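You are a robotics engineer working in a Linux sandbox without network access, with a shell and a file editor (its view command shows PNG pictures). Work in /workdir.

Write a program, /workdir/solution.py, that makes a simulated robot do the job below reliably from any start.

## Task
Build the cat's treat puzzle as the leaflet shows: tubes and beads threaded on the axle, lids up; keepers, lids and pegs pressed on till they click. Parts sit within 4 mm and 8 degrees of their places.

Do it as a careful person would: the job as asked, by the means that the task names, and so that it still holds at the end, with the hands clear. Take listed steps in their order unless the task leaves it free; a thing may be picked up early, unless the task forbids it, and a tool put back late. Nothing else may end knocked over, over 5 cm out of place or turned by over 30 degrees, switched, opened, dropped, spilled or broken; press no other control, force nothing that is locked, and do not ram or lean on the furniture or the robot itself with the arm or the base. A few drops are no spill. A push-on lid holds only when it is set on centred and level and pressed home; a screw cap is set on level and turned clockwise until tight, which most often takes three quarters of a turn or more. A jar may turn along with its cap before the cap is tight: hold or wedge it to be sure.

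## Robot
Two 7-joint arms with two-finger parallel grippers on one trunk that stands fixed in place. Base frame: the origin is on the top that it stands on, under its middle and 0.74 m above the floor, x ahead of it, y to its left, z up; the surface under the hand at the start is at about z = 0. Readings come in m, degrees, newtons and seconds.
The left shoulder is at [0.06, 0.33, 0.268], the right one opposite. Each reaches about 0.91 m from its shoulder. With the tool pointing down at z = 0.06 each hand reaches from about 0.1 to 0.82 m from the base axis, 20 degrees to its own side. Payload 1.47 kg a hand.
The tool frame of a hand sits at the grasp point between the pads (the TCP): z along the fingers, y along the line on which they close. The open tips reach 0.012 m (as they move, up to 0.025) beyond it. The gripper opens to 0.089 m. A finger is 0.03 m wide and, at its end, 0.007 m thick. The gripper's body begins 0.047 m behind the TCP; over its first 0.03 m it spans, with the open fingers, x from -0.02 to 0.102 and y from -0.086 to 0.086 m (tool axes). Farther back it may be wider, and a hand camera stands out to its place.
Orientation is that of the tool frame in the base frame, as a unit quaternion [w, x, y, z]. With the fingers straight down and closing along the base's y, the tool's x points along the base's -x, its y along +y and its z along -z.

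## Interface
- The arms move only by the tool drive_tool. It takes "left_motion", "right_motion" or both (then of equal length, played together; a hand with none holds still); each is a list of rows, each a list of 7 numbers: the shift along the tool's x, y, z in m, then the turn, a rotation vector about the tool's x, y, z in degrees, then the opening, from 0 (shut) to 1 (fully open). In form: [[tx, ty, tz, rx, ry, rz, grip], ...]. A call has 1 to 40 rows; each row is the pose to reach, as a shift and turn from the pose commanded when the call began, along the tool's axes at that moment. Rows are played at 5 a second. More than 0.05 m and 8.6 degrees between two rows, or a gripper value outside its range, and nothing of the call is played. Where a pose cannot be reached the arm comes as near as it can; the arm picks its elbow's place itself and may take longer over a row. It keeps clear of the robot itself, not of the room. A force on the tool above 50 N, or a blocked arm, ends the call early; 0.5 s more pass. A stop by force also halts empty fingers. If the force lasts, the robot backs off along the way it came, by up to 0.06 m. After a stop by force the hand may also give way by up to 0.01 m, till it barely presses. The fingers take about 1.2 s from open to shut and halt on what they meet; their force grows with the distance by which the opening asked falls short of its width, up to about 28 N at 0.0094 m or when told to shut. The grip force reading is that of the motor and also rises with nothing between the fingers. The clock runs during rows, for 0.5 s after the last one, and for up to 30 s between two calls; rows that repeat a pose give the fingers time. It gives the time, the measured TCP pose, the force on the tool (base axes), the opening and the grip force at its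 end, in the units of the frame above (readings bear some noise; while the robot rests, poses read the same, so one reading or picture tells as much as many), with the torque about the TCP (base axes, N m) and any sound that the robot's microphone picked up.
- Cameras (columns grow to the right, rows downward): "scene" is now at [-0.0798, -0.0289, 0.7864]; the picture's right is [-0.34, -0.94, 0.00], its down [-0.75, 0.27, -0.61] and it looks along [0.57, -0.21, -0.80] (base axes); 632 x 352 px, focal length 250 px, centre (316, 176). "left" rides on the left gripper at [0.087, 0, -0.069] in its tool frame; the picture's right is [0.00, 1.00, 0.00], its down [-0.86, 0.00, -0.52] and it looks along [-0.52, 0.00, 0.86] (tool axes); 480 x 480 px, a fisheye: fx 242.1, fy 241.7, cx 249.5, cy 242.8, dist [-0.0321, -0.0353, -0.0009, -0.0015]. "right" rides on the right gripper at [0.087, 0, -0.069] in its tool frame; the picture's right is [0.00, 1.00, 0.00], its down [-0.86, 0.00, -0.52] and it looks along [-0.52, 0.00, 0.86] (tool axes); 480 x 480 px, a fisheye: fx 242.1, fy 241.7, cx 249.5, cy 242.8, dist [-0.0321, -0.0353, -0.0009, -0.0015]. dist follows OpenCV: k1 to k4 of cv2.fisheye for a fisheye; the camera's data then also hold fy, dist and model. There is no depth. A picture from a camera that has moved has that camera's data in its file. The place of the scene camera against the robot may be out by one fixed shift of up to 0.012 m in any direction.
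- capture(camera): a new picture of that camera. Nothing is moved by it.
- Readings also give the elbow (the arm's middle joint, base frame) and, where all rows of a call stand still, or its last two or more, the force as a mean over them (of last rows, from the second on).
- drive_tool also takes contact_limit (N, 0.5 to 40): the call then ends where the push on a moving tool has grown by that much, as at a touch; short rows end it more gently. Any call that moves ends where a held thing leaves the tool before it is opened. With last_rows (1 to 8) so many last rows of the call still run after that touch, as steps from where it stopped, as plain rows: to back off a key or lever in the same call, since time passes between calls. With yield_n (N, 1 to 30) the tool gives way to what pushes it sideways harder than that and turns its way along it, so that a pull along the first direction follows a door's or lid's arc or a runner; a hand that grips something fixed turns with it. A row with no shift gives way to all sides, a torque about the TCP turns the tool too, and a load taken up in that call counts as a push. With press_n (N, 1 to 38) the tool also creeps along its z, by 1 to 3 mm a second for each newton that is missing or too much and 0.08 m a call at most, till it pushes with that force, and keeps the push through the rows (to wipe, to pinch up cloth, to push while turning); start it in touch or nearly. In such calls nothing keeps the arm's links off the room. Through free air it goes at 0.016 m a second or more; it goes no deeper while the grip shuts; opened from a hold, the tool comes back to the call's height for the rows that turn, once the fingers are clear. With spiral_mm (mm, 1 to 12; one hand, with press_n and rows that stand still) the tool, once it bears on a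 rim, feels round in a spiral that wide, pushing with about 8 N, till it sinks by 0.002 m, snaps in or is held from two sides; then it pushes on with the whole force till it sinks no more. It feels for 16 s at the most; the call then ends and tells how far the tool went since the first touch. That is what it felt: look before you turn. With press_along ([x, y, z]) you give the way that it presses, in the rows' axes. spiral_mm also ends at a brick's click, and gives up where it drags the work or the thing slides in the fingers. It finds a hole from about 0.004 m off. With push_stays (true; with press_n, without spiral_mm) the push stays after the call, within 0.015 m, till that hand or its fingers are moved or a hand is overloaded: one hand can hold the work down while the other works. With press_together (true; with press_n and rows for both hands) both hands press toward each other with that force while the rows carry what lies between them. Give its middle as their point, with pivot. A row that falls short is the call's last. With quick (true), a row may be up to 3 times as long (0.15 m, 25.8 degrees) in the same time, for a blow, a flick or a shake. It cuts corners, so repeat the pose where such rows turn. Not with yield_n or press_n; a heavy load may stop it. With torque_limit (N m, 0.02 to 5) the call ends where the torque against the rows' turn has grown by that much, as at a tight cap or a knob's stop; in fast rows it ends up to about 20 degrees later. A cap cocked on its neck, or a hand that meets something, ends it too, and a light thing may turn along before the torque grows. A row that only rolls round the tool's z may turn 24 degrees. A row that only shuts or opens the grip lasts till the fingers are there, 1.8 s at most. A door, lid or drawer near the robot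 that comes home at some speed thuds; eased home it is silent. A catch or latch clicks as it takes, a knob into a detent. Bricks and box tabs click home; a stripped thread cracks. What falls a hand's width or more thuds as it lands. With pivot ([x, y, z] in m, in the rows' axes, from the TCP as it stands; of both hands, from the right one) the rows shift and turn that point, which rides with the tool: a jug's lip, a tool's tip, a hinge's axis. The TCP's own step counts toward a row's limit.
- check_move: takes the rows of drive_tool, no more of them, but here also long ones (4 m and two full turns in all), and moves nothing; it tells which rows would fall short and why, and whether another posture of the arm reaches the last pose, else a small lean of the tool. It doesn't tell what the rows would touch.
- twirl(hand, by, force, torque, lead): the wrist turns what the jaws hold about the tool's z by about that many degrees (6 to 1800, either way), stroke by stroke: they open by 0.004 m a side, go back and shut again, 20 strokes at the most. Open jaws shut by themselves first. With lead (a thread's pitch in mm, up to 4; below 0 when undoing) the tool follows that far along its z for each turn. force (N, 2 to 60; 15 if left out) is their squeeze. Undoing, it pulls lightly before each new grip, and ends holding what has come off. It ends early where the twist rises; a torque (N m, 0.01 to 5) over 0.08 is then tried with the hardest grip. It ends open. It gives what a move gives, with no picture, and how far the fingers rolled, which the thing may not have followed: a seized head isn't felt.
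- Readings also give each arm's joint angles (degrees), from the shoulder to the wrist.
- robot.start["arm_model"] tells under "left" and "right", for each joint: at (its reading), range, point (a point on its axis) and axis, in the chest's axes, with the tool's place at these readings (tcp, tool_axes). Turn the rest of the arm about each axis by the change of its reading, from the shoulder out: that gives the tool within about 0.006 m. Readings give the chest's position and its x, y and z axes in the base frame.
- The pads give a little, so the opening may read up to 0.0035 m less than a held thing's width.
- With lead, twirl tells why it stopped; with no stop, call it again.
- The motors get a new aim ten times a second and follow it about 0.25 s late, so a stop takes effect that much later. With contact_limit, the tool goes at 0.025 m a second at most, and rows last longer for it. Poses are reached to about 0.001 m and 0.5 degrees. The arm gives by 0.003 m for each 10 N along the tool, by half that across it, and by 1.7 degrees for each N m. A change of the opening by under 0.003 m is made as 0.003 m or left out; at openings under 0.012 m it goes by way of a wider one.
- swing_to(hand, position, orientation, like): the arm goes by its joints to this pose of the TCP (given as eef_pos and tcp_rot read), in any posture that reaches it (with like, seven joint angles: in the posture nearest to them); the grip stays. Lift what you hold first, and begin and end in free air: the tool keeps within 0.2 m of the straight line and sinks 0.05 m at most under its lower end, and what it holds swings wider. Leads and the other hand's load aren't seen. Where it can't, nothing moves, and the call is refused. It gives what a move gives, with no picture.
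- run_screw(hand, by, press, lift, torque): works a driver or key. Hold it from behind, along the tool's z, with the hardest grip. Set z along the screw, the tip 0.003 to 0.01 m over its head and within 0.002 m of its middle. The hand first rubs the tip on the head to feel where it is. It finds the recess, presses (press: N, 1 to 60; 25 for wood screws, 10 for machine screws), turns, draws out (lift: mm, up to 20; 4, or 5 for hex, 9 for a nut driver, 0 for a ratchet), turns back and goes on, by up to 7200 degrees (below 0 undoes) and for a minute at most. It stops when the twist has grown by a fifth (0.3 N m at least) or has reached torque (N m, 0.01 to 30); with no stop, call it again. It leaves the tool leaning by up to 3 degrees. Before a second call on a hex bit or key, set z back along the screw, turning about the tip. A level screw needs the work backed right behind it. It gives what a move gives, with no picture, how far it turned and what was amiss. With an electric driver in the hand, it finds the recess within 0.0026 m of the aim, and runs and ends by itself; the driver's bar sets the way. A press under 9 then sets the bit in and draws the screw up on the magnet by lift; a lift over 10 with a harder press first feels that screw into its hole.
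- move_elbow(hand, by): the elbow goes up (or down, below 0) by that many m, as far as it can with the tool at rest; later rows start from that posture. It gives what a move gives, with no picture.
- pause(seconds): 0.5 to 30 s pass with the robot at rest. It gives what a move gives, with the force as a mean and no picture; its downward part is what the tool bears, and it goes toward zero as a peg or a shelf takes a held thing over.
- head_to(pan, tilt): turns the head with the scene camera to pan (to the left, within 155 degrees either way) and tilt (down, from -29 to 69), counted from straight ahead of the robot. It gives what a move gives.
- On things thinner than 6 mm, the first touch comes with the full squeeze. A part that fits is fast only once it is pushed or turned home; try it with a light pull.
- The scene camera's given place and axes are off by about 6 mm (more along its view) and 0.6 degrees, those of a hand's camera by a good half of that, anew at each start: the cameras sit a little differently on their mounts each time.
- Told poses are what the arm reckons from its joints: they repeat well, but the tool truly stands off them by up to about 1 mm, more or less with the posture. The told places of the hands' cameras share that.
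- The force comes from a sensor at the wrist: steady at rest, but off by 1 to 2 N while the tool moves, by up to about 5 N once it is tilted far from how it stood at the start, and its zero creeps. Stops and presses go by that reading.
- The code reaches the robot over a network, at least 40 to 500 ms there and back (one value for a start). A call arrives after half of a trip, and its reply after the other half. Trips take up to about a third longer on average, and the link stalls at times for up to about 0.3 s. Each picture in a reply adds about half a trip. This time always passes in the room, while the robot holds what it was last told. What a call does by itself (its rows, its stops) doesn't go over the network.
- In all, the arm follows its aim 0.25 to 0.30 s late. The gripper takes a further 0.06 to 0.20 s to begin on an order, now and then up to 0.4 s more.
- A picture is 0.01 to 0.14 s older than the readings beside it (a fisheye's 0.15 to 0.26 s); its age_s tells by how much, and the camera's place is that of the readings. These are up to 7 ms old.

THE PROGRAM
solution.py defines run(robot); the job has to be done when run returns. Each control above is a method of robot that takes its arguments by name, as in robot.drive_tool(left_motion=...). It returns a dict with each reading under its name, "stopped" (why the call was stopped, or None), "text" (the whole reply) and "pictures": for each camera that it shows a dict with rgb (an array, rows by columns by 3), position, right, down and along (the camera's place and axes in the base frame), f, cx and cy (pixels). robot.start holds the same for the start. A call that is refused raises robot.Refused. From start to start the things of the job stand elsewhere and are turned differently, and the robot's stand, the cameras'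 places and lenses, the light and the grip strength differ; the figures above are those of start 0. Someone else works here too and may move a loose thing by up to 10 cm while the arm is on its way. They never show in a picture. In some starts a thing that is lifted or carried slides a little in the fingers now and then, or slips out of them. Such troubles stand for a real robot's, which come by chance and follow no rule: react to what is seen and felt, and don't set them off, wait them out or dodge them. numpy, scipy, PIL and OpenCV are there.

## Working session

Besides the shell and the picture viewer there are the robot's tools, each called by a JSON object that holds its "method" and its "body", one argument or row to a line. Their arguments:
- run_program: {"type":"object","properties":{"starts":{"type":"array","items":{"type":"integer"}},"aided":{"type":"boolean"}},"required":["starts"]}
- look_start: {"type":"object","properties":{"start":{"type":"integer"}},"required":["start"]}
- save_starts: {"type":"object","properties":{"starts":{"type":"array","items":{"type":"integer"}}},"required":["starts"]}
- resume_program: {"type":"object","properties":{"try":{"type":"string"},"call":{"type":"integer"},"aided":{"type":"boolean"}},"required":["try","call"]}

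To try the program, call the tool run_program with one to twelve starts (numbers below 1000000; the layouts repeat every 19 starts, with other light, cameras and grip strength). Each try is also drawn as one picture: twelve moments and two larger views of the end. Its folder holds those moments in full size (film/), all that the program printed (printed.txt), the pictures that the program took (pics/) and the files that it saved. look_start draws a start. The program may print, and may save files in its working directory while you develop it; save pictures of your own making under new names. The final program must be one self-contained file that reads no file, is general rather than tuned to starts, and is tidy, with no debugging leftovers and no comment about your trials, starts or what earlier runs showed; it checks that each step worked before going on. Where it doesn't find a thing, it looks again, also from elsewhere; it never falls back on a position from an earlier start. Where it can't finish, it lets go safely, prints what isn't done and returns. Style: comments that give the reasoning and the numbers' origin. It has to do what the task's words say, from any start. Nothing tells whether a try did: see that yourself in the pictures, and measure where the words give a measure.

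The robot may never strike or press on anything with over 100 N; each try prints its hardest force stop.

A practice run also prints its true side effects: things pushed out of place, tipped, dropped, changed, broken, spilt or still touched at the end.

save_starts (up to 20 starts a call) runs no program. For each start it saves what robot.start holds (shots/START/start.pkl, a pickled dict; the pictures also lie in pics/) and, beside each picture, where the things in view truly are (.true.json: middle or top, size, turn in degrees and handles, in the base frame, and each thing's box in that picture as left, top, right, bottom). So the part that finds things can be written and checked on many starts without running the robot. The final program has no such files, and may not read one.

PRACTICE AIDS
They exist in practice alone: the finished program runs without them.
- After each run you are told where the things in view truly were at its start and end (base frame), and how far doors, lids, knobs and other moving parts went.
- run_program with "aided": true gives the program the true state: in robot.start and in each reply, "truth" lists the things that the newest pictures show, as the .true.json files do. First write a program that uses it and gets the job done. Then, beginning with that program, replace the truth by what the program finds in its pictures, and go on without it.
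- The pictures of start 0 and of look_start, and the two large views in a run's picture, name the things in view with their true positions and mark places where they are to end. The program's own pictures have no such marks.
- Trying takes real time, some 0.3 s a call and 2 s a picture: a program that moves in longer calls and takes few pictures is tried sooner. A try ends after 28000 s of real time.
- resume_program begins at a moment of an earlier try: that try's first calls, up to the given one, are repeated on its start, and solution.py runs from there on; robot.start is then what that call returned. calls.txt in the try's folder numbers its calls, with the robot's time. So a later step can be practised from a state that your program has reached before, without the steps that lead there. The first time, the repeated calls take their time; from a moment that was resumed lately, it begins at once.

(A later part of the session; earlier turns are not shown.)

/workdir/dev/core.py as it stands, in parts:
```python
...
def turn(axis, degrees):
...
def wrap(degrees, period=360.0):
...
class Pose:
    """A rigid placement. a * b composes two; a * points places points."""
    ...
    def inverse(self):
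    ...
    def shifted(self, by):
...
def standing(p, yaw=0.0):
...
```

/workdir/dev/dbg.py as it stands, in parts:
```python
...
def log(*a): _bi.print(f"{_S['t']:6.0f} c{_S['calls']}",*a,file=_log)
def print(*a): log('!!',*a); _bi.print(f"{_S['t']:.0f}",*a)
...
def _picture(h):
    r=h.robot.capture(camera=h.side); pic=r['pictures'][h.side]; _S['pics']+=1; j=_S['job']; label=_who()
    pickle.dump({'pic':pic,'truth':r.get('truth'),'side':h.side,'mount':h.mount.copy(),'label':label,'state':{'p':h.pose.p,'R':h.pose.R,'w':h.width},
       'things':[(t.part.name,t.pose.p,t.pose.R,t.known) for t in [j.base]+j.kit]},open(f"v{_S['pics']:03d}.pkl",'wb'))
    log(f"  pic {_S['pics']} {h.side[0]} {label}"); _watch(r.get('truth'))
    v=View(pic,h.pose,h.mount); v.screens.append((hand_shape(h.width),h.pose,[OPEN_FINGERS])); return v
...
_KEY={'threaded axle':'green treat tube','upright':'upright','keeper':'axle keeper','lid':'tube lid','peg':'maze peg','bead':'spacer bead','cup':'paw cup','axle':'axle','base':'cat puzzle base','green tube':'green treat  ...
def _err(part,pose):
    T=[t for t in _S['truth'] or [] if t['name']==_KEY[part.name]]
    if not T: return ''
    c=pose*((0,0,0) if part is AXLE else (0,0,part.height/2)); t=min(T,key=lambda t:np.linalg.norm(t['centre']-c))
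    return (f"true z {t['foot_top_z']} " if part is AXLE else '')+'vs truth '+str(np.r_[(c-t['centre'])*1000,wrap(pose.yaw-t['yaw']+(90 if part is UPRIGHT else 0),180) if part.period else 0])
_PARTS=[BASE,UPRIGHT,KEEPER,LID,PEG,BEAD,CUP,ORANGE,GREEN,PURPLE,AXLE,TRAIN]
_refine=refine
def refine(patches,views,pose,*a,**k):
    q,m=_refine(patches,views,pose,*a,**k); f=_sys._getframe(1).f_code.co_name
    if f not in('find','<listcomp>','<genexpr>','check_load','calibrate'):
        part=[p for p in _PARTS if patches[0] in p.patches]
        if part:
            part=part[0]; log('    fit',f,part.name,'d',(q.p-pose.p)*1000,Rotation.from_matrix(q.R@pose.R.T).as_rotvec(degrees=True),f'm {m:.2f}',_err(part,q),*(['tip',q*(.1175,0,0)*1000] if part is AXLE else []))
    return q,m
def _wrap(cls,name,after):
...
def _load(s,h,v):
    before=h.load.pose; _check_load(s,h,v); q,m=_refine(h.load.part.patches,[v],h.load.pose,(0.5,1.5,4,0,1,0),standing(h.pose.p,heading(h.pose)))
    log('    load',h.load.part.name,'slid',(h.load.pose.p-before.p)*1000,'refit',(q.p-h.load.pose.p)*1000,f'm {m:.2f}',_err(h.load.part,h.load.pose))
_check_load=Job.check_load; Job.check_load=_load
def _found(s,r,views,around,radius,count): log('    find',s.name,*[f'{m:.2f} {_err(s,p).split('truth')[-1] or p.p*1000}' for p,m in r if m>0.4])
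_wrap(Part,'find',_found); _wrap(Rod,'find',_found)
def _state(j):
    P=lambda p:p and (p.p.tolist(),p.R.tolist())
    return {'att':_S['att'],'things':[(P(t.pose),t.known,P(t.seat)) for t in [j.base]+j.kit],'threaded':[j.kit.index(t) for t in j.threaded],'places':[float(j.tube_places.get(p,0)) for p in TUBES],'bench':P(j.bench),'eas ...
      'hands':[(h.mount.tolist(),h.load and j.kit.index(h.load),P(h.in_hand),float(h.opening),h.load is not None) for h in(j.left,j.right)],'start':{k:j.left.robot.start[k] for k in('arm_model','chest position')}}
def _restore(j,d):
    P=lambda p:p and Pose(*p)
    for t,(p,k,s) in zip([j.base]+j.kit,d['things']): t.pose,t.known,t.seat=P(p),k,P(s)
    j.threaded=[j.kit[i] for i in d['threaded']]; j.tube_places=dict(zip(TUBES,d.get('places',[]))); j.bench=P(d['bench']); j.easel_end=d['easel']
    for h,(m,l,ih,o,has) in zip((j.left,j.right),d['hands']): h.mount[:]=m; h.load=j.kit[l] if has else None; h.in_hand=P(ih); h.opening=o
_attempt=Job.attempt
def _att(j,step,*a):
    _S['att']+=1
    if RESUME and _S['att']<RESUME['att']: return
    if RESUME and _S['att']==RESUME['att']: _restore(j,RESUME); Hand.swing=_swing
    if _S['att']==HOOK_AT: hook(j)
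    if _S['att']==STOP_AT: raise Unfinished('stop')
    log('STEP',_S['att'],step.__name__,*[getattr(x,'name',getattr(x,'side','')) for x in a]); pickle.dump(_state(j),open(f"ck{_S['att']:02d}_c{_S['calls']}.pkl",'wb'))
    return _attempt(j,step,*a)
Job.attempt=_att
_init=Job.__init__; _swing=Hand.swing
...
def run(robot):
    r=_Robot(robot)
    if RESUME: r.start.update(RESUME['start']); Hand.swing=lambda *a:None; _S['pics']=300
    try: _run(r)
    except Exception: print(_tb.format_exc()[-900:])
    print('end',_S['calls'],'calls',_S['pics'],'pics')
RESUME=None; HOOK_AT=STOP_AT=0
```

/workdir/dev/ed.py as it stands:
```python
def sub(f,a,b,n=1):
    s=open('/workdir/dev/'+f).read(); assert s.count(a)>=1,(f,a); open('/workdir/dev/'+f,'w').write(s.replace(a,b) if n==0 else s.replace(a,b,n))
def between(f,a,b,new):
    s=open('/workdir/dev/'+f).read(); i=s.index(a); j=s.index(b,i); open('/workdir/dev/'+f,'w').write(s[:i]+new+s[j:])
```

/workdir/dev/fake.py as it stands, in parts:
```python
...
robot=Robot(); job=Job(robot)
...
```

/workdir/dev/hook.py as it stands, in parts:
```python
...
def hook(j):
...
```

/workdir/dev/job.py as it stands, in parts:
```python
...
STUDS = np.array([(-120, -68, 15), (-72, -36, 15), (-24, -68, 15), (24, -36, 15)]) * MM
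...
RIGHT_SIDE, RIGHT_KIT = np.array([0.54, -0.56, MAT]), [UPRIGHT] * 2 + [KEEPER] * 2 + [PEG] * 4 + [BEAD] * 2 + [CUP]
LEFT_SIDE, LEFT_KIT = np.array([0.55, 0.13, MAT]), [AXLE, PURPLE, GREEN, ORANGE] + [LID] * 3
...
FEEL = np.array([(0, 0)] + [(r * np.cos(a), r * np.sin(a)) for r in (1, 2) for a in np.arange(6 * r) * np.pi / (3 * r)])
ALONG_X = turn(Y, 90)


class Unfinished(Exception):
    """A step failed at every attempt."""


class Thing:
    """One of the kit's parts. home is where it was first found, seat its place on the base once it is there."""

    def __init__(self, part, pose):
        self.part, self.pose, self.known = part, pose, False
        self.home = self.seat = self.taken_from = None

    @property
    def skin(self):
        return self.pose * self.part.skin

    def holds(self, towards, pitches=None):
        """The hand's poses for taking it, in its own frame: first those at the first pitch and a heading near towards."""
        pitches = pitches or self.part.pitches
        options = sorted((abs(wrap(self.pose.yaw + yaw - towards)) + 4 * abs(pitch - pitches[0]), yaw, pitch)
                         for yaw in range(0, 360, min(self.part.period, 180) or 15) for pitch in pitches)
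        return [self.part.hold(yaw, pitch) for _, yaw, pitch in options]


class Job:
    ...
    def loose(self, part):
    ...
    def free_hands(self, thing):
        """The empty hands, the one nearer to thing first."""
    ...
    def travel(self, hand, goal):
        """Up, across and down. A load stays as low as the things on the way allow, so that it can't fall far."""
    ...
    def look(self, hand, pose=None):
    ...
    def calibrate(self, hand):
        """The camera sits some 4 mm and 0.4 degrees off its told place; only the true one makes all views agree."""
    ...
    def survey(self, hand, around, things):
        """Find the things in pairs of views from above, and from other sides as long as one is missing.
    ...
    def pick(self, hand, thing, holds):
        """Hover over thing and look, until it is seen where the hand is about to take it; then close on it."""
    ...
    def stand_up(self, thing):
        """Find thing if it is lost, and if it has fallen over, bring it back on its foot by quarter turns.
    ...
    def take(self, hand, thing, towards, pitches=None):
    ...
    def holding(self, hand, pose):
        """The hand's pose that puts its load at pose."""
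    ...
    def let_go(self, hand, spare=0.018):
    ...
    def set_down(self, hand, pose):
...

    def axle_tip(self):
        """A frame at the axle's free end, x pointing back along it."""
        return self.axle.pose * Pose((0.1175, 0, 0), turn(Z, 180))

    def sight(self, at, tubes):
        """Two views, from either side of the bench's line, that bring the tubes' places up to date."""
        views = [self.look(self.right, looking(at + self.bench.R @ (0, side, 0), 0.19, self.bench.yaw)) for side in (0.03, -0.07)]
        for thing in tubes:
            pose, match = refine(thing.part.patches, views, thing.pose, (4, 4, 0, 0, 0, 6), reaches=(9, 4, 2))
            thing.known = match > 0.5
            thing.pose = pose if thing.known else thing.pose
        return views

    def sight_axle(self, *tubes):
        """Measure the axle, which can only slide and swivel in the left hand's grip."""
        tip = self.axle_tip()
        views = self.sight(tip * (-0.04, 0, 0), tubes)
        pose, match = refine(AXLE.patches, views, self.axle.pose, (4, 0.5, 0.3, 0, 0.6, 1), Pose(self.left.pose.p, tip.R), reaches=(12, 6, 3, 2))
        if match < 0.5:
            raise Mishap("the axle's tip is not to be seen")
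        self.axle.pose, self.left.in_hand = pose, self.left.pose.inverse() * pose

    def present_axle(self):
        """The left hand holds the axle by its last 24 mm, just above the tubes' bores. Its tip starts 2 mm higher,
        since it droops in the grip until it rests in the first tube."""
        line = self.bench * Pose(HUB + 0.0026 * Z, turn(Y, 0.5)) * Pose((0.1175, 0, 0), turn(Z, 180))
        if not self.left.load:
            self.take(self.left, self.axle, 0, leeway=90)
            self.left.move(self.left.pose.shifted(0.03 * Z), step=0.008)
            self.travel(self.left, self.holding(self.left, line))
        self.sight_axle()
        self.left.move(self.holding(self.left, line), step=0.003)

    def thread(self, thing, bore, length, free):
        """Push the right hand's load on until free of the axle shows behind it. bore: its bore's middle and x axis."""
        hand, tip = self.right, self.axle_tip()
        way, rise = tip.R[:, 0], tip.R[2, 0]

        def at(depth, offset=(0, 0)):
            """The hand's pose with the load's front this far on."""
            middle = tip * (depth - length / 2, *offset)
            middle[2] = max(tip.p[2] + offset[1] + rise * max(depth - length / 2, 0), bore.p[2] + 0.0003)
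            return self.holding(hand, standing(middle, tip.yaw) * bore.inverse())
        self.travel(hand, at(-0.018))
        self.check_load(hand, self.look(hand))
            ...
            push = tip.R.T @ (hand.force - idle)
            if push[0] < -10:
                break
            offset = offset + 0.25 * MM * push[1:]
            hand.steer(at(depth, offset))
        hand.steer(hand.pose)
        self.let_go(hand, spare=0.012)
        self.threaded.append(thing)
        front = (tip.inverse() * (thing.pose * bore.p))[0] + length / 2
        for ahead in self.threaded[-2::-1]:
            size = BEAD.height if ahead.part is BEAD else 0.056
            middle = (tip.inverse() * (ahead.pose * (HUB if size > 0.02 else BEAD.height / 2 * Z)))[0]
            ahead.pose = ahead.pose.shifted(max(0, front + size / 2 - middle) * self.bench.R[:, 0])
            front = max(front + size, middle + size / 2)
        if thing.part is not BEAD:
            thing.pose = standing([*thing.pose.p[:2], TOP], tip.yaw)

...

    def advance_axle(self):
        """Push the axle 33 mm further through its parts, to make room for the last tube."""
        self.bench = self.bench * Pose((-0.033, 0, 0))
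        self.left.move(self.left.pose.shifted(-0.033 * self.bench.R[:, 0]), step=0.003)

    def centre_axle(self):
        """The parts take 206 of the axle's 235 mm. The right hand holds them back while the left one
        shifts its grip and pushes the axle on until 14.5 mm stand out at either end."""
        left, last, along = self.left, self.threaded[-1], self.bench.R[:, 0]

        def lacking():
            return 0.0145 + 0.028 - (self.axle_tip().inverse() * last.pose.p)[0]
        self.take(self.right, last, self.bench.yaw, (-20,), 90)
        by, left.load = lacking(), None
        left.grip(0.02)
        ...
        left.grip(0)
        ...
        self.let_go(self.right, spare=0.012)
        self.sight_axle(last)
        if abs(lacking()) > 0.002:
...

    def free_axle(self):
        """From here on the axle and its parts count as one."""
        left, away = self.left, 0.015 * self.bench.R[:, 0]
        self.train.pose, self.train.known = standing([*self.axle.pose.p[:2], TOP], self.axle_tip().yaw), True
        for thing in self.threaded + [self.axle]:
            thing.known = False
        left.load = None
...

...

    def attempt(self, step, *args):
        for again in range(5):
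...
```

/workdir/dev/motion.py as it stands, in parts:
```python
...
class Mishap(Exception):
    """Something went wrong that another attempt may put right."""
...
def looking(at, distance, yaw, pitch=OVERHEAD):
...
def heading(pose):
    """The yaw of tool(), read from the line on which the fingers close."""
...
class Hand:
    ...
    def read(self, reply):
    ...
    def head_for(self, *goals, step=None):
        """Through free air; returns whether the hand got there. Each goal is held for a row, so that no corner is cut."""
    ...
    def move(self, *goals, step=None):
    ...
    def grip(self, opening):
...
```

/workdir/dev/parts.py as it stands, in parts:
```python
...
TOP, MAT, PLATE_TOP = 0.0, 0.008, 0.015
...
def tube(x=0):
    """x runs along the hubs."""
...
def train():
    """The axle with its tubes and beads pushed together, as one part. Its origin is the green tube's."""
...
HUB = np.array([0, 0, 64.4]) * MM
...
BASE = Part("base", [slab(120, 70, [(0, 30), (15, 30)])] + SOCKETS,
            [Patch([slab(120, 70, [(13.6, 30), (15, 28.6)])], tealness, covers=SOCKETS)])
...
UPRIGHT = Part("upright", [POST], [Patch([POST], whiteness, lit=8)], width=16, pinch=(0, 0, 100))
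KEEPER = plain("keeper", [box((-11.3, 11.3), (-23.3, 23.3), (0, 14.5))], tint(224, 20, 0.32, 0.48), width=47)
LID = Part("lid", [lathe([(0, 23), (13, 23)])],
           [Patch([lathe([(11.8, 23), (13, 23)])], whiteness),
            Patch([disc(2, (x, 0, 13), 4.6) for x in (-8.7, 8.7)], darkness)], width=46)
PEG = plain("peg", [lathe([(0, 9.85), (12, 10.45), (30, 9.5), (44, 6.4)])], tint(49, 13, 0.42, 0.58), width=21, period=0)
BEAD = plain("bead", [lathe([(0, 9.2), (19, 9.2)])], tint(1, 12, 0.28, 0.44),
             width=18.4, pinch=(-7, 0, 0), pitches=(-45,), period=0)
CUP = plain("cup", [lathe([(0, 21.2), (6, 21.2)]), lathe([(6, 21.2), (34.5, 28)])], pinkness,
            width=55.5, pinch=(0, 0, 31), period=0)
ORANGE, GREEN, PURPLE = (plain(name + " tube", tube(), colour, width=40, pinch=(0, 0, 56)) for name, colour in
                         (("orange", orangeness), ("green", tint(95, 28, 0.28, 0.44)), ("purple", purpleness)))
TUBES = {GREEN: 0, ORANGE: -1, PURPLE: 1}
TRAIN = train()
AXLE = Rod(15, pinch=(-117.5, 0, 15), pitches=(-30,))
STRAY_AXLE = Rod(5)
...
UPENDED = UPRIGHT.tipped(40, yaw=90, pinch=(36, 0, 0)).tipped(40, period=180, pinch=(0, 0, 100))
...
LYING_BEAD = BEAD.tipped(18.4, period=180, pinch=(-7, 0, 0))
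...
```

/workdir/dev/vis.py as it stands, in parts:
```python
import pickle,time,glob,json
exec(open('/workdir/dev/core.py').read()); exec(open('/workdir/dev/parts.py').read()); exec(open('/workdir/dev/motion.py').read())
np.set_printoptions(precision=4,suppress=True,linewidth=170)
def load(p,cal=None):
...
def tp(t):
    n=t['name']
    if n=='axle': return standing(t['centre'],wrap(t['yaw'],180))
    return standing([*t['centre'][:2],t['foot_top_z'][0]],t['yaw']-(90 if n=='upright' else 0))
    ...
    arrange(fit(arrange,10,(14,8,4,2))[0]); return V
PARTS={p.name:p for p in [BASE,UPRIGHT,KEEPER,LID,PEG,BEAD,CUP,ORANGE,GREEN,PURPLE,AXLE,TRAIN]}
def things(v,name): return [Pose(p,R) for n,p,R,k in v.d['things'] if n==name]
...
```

```bash
cd /workdir/dev; python - <<'E'
exec(open('ed.py').read())
between('job.py','    def axle_tip(','        way, rise','''    def axle_tip(self):
        return self.axle.pose * AXLE_TIP

    def sight_axle(self):
        """From either side of the bench's line, measure the last part on the axle, and the axle itself,
        which can only slide and swivel in the left hand's grip."""
        if not self.left.load:
            raise Mishap("the left hand has lost the axle")
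        tip = self.axle_tip()
        views = [self.look(self.right, looking(tip * (-0.04, side, 0), 0.19, self.bench.yaw)) for side in (0.03, -0.07)]
        for thing in self.threaded[-1:]:
            pose, match = refine(thing.part.patches, views, thing.pose, (4, 4, 0, 0, 0, 6), reaches=(9, 4, 2))
            if match < 0.35:
                raise Mishap(f"the {thing.part.name} is not to be seen on the axle")
            thing.pose, thing.known = pose, True
        pose, match = refine(AXLE.patches, views, self.axle.pose, (4, 0.5, 0.3, 0, 0.6, 1),
                             Pose(self.left.pose.p, tip.R), reaches=(12, 6, 3, 2))
        if match < 0.5:
            raise Mishap("the axle's tip is not to be seen")
        self.axle.pose, self.left.in_hand = pose, self.left.pose.inverse() * pose

    def cradle_axle(self):
        """Only from its cradles can the axle be taken by its very end, so one that lies elsewhere is laid back first."""
        axle = self.axle
        self.survey(self.left, axle.pose.p, [axle])
        ends = axle.home.inverse() * axle.pose * np.array([(-0.07, 0, 0), (0.07, 0, 0)])
        if abs(ends[:, 1]).max() > 0.004 or abs(ends[:, 0].mean()) > 0.03:
            axle.part = STRAY_AXLE
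            self.pick(self.left, axle, axle.holds(0))
            self.set_down(self.left, axle.home.shifted(AXLE.line - STRAY_AXLE.line))
        axle.part, axle.pose = AXLE, standing([*axle.pose.p[:2], MAT], axle.pose.yaw)

    def present_axle(self):
        """The left hand holds the axle by its last 24 mm, just above the tubes' bores. Its tip starts 2 mm higher,
        since it droops in the grip until it rests in the first tube."""
        left, line = self.left, self.bench * Pose(HUB + 0.0026 * Z, turn(Y, 0.5)) * AXLE_TIP.inverse()
        if not left.load:
            self.cradle_axle()
            self.pick(left, self.axle, self.axle.holds(0))
            left.move(left.pose.shifted(0.03 * Z), step=0.008)
        self.travel(left, self.holding(left, line))
        self.sight_axle()
        left.move(self.holding(left, line), step=0.003)

    def thread(self, free):
        """Push the right hand's load on until free of the axle shows behind it."""
        hand, thing, tip = self.right, self.right.load, self.axle_tip()
        bore, length = BORES[thing.part]
''')
between('job.py','        front = (tip.inverse() * (thing.pose * bore.p))','    def advance_axle','''        # It has shoved the others along.
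        front = -np.inf
        for ahead in self.threaded[::-1]:
            bore, length = BORES[ahead.part]
            back = (tip.inverse() * (ahead.pose * bore.p))[0] - length / 2
            ahead.pose = ahead.pose.shifted(max(0, front - back) * self.bench.R[:, 0])
            front = max(front, back) + length
        if thing.part in TUBES:
            thing.pose = standing([*thing.pose.p[:2], TOP], tip.yaw)

    def thread_tube(self, part, free):
        """The tube is first stood on the bench, in line with the axle and 22 mm short of its tip."""
        thing, ready = self.loose(part)[0], self.bench * Pose((-0.05, 0, 0))
        self.stand_up(thing)
        if np.linalg.norm(thing.pose.p - ready.p) > 0.012 or abs(wrap(thing.pose.yaw - ready.yaw, 180)) > 15:
            hand = self.free_hands(thing)[0] if self.left.load else self.left
            self.take(hand, thing, ready.yaw, (0, -15, -30, -40))
            self.set_down(hand, ready)
        if not self.threaded:
            self.present_axle()
        self.sight_axle()
        self.pick(self.right, thing, thing.holds(ready.yaw, (-20,))[:1])
        self.right.move(self.right.pose.shifted(0.002 * Z))
        self.thread(free)

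    def thread_bead(self):
        """Taken with the hand leaning by 45 degrees one way and held leaning the other way, its bore lies level."""
        self.sight_axle()
        self.take(self.right, self.loose(BEAD)[0], 0)
        self.thread(0.026)

''')
sub('job.py','hand = self.free_hands(thing)[0] if self.left.load else self.left','hand = self.right if self.left.load else self.left')
sub('job.py','''        self.take(self.right, last, self.bench.yaw, (-20,), 90)
''','''        self.pick(self.right, last, last.holds(self.bench.yaw, (-20,))[:1])
''')
sub('job.py','''        left, last, along = self.left, self.threaded[-1], self.bench.R[:, 0]
''','''        left, last, along = self.left, self.threaded[-1], self.bench.R[:, 0]
''')
sub('job.py','self.sight_axle(last)','self.sight_axle()')
sub('job.py','''        self.train.pose, self.train.known = standing([*self.axle.pose.p[:2], TOP], self.axle_tip().yaw), True
''','''        self.train.pose = self.train.home = standing([*self.axle.pose.p[:2], TOP], self.axle_tip().yaw)
        self.train.known = True
''')
s=open('job.py').read()
s=s[:s.index('    def attempt(self')]+'''    def put_back(self, hand):
        """Take the hand clear of what it was doing. What it has to set down for that is looked at afresh."""
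        thing = hand.load
        if thing is self.axle and self.threaded:
            return self.free_axle()
        if thing in self.threaded:
            return self.let_go(hand, spare=0.012)
        if hand.pose.p[2] < 0.22:
            hand.head_for(hand.pose.shifted(0.05 * Z), step=0.01)
        if thing:
            self.set_down(hand, thing.taken_from)
            thing.known = False

    def retire(self):
        for hand in self.right, self.left:
            self.put_back(hand)
            self.travel(hand, hand.rest)

    def attempt(self, step, *args):
        """Whether the step worked within six goes. Each starts with empty hands, but for the axle being threaded."""
        for again in range(6):
            try:
                for hand in (self.right, self.left) if again else ():
                    if not (hand.load and hand.load.part is AXLE):
                        self.put_back(hand)
                step(*args)
                return True
            except (Mishap, self.right.robot.Refused) as mishap:
                print(f"{step.__name__}: {mishap}")
        return False

    def set_out(self, hand, around, things):
        if not hand.mount.any():
            self.calibrate(hand)
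        self.survey(hand, around, things)

    def steps(self):
        """The work in the leaflet's order. The axle is threaded from the purple end, so that orange ends up at its tip."""
        return [("finding the parts on the right", self.set_out, self.right, RIGHT_SIDE, self.kit[:len(RIGHT_KIT)]),
                ("finding the parts on the left", self.set_out, self.left, LEFT_SIDE, self.kit[len(RIGHT_KIT):-1]),
                ("finding room to thread", self.lay_out_bench),
                ("first upright", self.fit_upright),
                ("second upright", self.fit_upright),
                ("purple tube", self.thread_tube, PURPLE, 0.045),
                ("first bead", self.thread_bead),
                ("green tube", self.thread_tube, GREEN, 0.045),
                ("second bead", self.thread_bead),
                ("pushing the axle on", self.advance_axle),
                ("orange tube", self.thread_tube, ORANGE, 0.003),
                ("centring the axle", self.centre_axle),
                ("letting go of the axle", self.free_axle),
                ("hanging the axle", self.hang_axle),
                ("spacing the tubes", self.space_tubes),
                ("first keeper", self.fit_keeper, -1),
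                ("second keeper", self.fit_keeper, 1),
                *((f"lid on the {part.name}", self.fit_lid, part) for part in (ORANGE, GREEN, PURPLE)),
                *((f"peg {number}", self.fit_peg, stud) for number, stud in enumerate(STUDS, 1)),
                ("cup", self.fit_cup)]


def run(robot):
    job = Job(robot)
    for hand in job.left, job.right:
        job.attempt(hand.swing, hand.rest)
    steps = job.steps()
    while steps and job.attempt(*steps[0][1:]):
        steps.pop(0)
    if not job.attempt(job.retire):
        print("The hands are not clear.")
    print("Not done: " + ", ".join(step[0] for step in steps) if steps else "The puzzle is built.")
'''
open('job.py','w').write(s)
between('job.py','class Unfinished','class Thing','')
sub('job.py','ALONG_X = turn(Y, 90)\n','')
open('parts.py','a').write('''
# A frame at the axle's free end, x pointing back along it.
AXLE_TIP = Pose(AXLE.line + 0.1175 * X, turn(Z, 180))
# What is threaded: a frame in the middle of the bore, x along it, and the bore's length.
BORES = {**{part: (Pose(HUB), 0.056) for part in TUBES},
         BEAD: (Pose(0.0095 * Z, turn(Z, 180) @ turn(Y, 90)), 0.019), LYING_BEAD: (Pose(0.0092 * Z), 0.019)}
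''')
# dbg
between('dbg.py','def _err(part,pose):','_refine=refine','''def _err(part,pose):
    T=[t for t in _S['truth'] or [] if t['name']==_KEY[part.name]]
    if not T: return ''
    c=pose*(part.line if part.kind is AXLE else (0,0,part.height/2)); t=min(T,key=lambda t:np.linalg.norm(t['centre']-c))
    return (f"true z {t['foot_top_z']} " if part is AXLE else '')+(f"tilt {t.get('tilt')} " if t.get('tilt',0)>3 else '')+'vs truth '+str(np.r_[(c-t['centre'])*1000,wrap(pose.yaw-t['yaw']+(90 if part is UPRIGHT else 0),180) if part.period else 0])
_PARTS=[p for k in[BASE,UPRIGHT,KEEPER,LID,PEG,BEAD,CUP,ORANGE,GREEN,PURPLE,AXLE,TRAIN] for p in k.attitudes]+[UPENDED]
def _nm(p): return p.name+('' if p is p.kind else '#'+str(p.kind.attitudes.index(p) if p in p.kind.attitudes else 9))
''')
sub('dbg.py',"log('    fit',f,part.name,","log('    fit',f,_nm(part),")
sub('dbg.py',"['tip',q*(.1175,0,0)*1000]","['tip',(q*AXLE_TIP).p*1000]")
sub('dbg.py',"log('    find',s.name,*[f'{m:.2f} {_err(s,p).split('truth')[-1] or p.p*1000}' for p,m in r if m>0.4])","(_S['att']>4 or not r or r[0][1]<0.8) and log('    find',_nm(s),*[f'{m:.2f} {_err(s,p).replace('vs truth ','') or p.p*1000}' for p,m in r[:3] if m>0.4])")
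sub('dbg.py',"log('    load',h.load.part.name,","log('    load',_nm(h.load.part),")
sub('dbg.py',"[(P(t.pose),t.known,P(t.seat)) for t in [j.base]+j.kit],","[(P(t.pose),t.known,P(t.seat),P(t.home),P(t.taken_from),_PARTS.index(t.part)) for t in [j.base]+j.kit],'spots':[p.tolist() for p in j.spots],")
sub('dbg.py',"for t,(p,k,s) in zip([j.base]+j.kit,d['things']): t.pose,t.known,t.seat=P(p),k,P(s)","for t,(p,k,s,h,f,i) in zip([j.base]+j.kit,d['things']): t.pose,t.known,t.seat,t.home,t.taken_from,t.part=P(p),k,P(s),P(h),P(f),_PARTS[i]\n    j.spots=[np.array(p) for p in d['spots']]")
sub('dbg.py',"'things':[(t.part.name,t.pose.p,t.pose.R,t.known) for t in [j.base]+j.kit]}","'things':[(_nm(t.part),t.pose.p,t.pose.R,t.known) for t in [j.base]+j.kit]}")
between('dbg.py','def _att(j,step,*a):','Job.attempt=_att','''def _att(j,step,*a):
    _S['att']+=1
    if RESUME and _S['att']<RESUME['att']: return True
    if RESUME and _S['att']==RESUME['att']: _restore(j,RESUME)
    if _S['att']==HOOK_AT: hook(j)
    if _S['att']==STOP_AT: return False
    log('STEP',_S['att'],step.__name__,*[getattr(x,'name',getattr(x,'side','')) for x in a]); pickle.dump(_state(j),open(f"ck{_S['att']:02d}_c{_S['calls']}.pkl",'wb'))
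    return _attempt(j,step,*a)
''')
sub('dbg.py',"; Hand.swing=lambda *a:None; _S['pics']=300","; _S['pics']=300")
open('dbg.py','a').write('''_wrap(Job,'identify',lambda s,r,t,*a:_S['att']>4 and log('   identified',t.known and _nm(t.part),t.pose.p*1000,round(t.pose.yaw)))
_wrap(Job,'free_spot',lambda s,r,h,*a:log('   spot',h.side,_nm(h.load.part),r.p*1000,round(r.yaw),'heading',round(heading(s.holding(h,r))),'for',*[u.side for u,_ in a]))
''')
sub('vis.py',"PARTS={p.name:p for p in [BASE,UPRIGHT,KEEPER,LID,PEG,BEAD,CUP,ORANGE,GREEN,PURPLE,AXLE,TRAIN]}","PARTS={p.name+('#%d'%i if i else ''):p for k in [BASE,UPRIGHT,KEEPER,LID,PEG,BEAD,CUP,ORANGE,GREEN,PURPLE,AXLE,TRAIN] for i,p in enumerate(k.attitudes)}; PARTS['upright#9']=UPENDED")
sub('vis.py',"if n=='axle': return standing(t['centre'],wrap(t['yaw'],180))","if n=='axle': return standing(t['centre']-AXLE.line,wrap(t['yaw'],180))")
E
./mk.sh; cat fake.py | head -60
```

```text
1644 ../solution.py
# dry run: kinematic fake robot, perception replaced by truth
import pickle,json,sys,os,numpy as np
os.makedirs('/tmp/fk',exist_ok=True); os.chdir('/tmp/fk')
exec(''.join(open('/workdir/dev/'+f).read() for f in('core.py','parts.py','motion.py','job.py')))
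np.set_printoptions(precision=3,suppress=True)
n=int(sys.argv[1]); start=pickle.load(open(f'/workdir/shots/{n}/start.pkl','rb'))
T={}
for c in ('scene','left','right'):
    for t in json.load(open(f'/workdir/shots/{n}/pics/000_{c}.true.json'))['things']: T[(t['name'],round(t['centre'][0],2),round(t['centre'][1],2))]=t
class Robot:
    def __init__(s): s.start=start; s.state=dict(start); s.state['stopped']=None; s.rows=0; s.calls=0
    def put(s,h,p):
        x,y,z,w=Rotation.from_matrix(p.R).as_quat(); s.state[h+'_eef_pos']=p.p.tolist(); s.state[h+'_tcp_rot']=[w,x,y,z]
    def swing_to(s,hand,position,orientation,like): s.state[hand+'_eef_pos']=position; s.state[hand+'_tcp_rot']=orientation; return dict(s.state)
    def move_elbow(s,**k): return dict(s.state)
    def drive_tool(s,**k):
        for h in (job.left,job.right):
            rows=k.get(h.side+'_motion')
            if not rows: continue
            assert len(rows)<=40; last=h.pose; s.rows+=len(rows)+3; s.calls+=1
            for i,r in enumerate(rows):
                p=h.pose.nudged(np.r_[r[:3],np.radians(r[3:6])]); d=last.inverse()*p; last=p
                assert np.linalg.norm(d.p)<0.05 and np.degrees(Rotation.from_matrix(d.R).magnitude())<8.6 and 0<=r[6]<=1,(d.p,r)
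                if i%4==3 or i==len(rows)-1:
                    j,m=h.elbow_up(p)
                    if m>1e-3 or abs(j[6])>165: print('  UNREACH',h.side,p.p,round(heading(p)),j.round(),round(m,3),sys._getframe(3).f_code.co_name,sys._getframe(4).f_code.co_name)
            s.put(h.side,p); f=sys._getframe(3)
            s.state[h.side+'_gripper_width']=max(r[6]*FULL_OPENING,h.load.part.width if h.load else f.f_locals['part'].width if f.f_code.co_name=='close_on' else 0)
            s.state['heard']='snap' if f.f_code.co_name=='press' else None
            if f.f_code.co_name=='travel' and V: print('    travel',h.side[0],h.load and h.load.part.name,'z',len(sys._getframe(2).f_locals['goals']),round(sys._getframe(2).f_locals['goals'][0].p[2],3),p.p,round(heading(p)),j.round())
        return dict(s.state)
V=len(sys.argv)>2
robot=Robot(); job=Job(robot)
class FV:
    def __init__(s,h): s.screens=[]; s.eye=Pose(h.pose*CAMERA)
Hand.picture=lambda h:FV(h)
def refine(patches,views,pose,*a,**k): return pose,1
Rod.check=lambda s,v,p:(p,1)
KEY={'upright':'upright','keeper':'axle keeper','lid':'tube lid','peg':'maze peg','bead':'spacer bead','cup':'paw cup','axle':'axle','base':'cat puzzle base','green tube':'green treat tube','orange tube':'orange treat tube','purple tube':'purple treat tube'}
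def tp(t):
    if t['name']=='axle': return standing(t['centre'],wrap(t['yaw'],180))
    return standing([*t['centre'][:2],t['foot_top_z'][0]],t['yaw']-(90 if t['name']=='upright' else 0))
def find(s,*a):
    F=[(tp(t),1) for t in T.values() if t['name']==KEY[s.name]]
    return F+[(F[0][0].shifted([0.03*k,0.05,0]),1) for k in range(4)]
Part.find=Rod.find=find
Job.seek_base=lambda s,v:s.put_base(find(BASE)[0][0])
def fit(a,c,r): return np.zeros(c),1
Job.pocket_side=lambda s,t:1 if t.pose.p[0]<max(u.pose.p[0] for u in s.kit[:2] if not u.seat) or s.placed(UPRIGHT) else -1
def lob(s):
    g=s.loose(GREEN)[0].pose.p; s.bench=standing((min(g[0]-0.13,0.34),0.23 if n==14 else 0.19,0),100); s.easel_end=0.06 if n==14 else 0.01
Job.lay_out_bench=lob
att=Job.attempt
def attempt(s,step,*a):
    if V: print(step.__name__,robot.calls,robot.rows//5)
    att(s,step,*a)
Job.attempt=attempt
job.build(); print(n,'ok',robot.calls,robot.rows/5)
```

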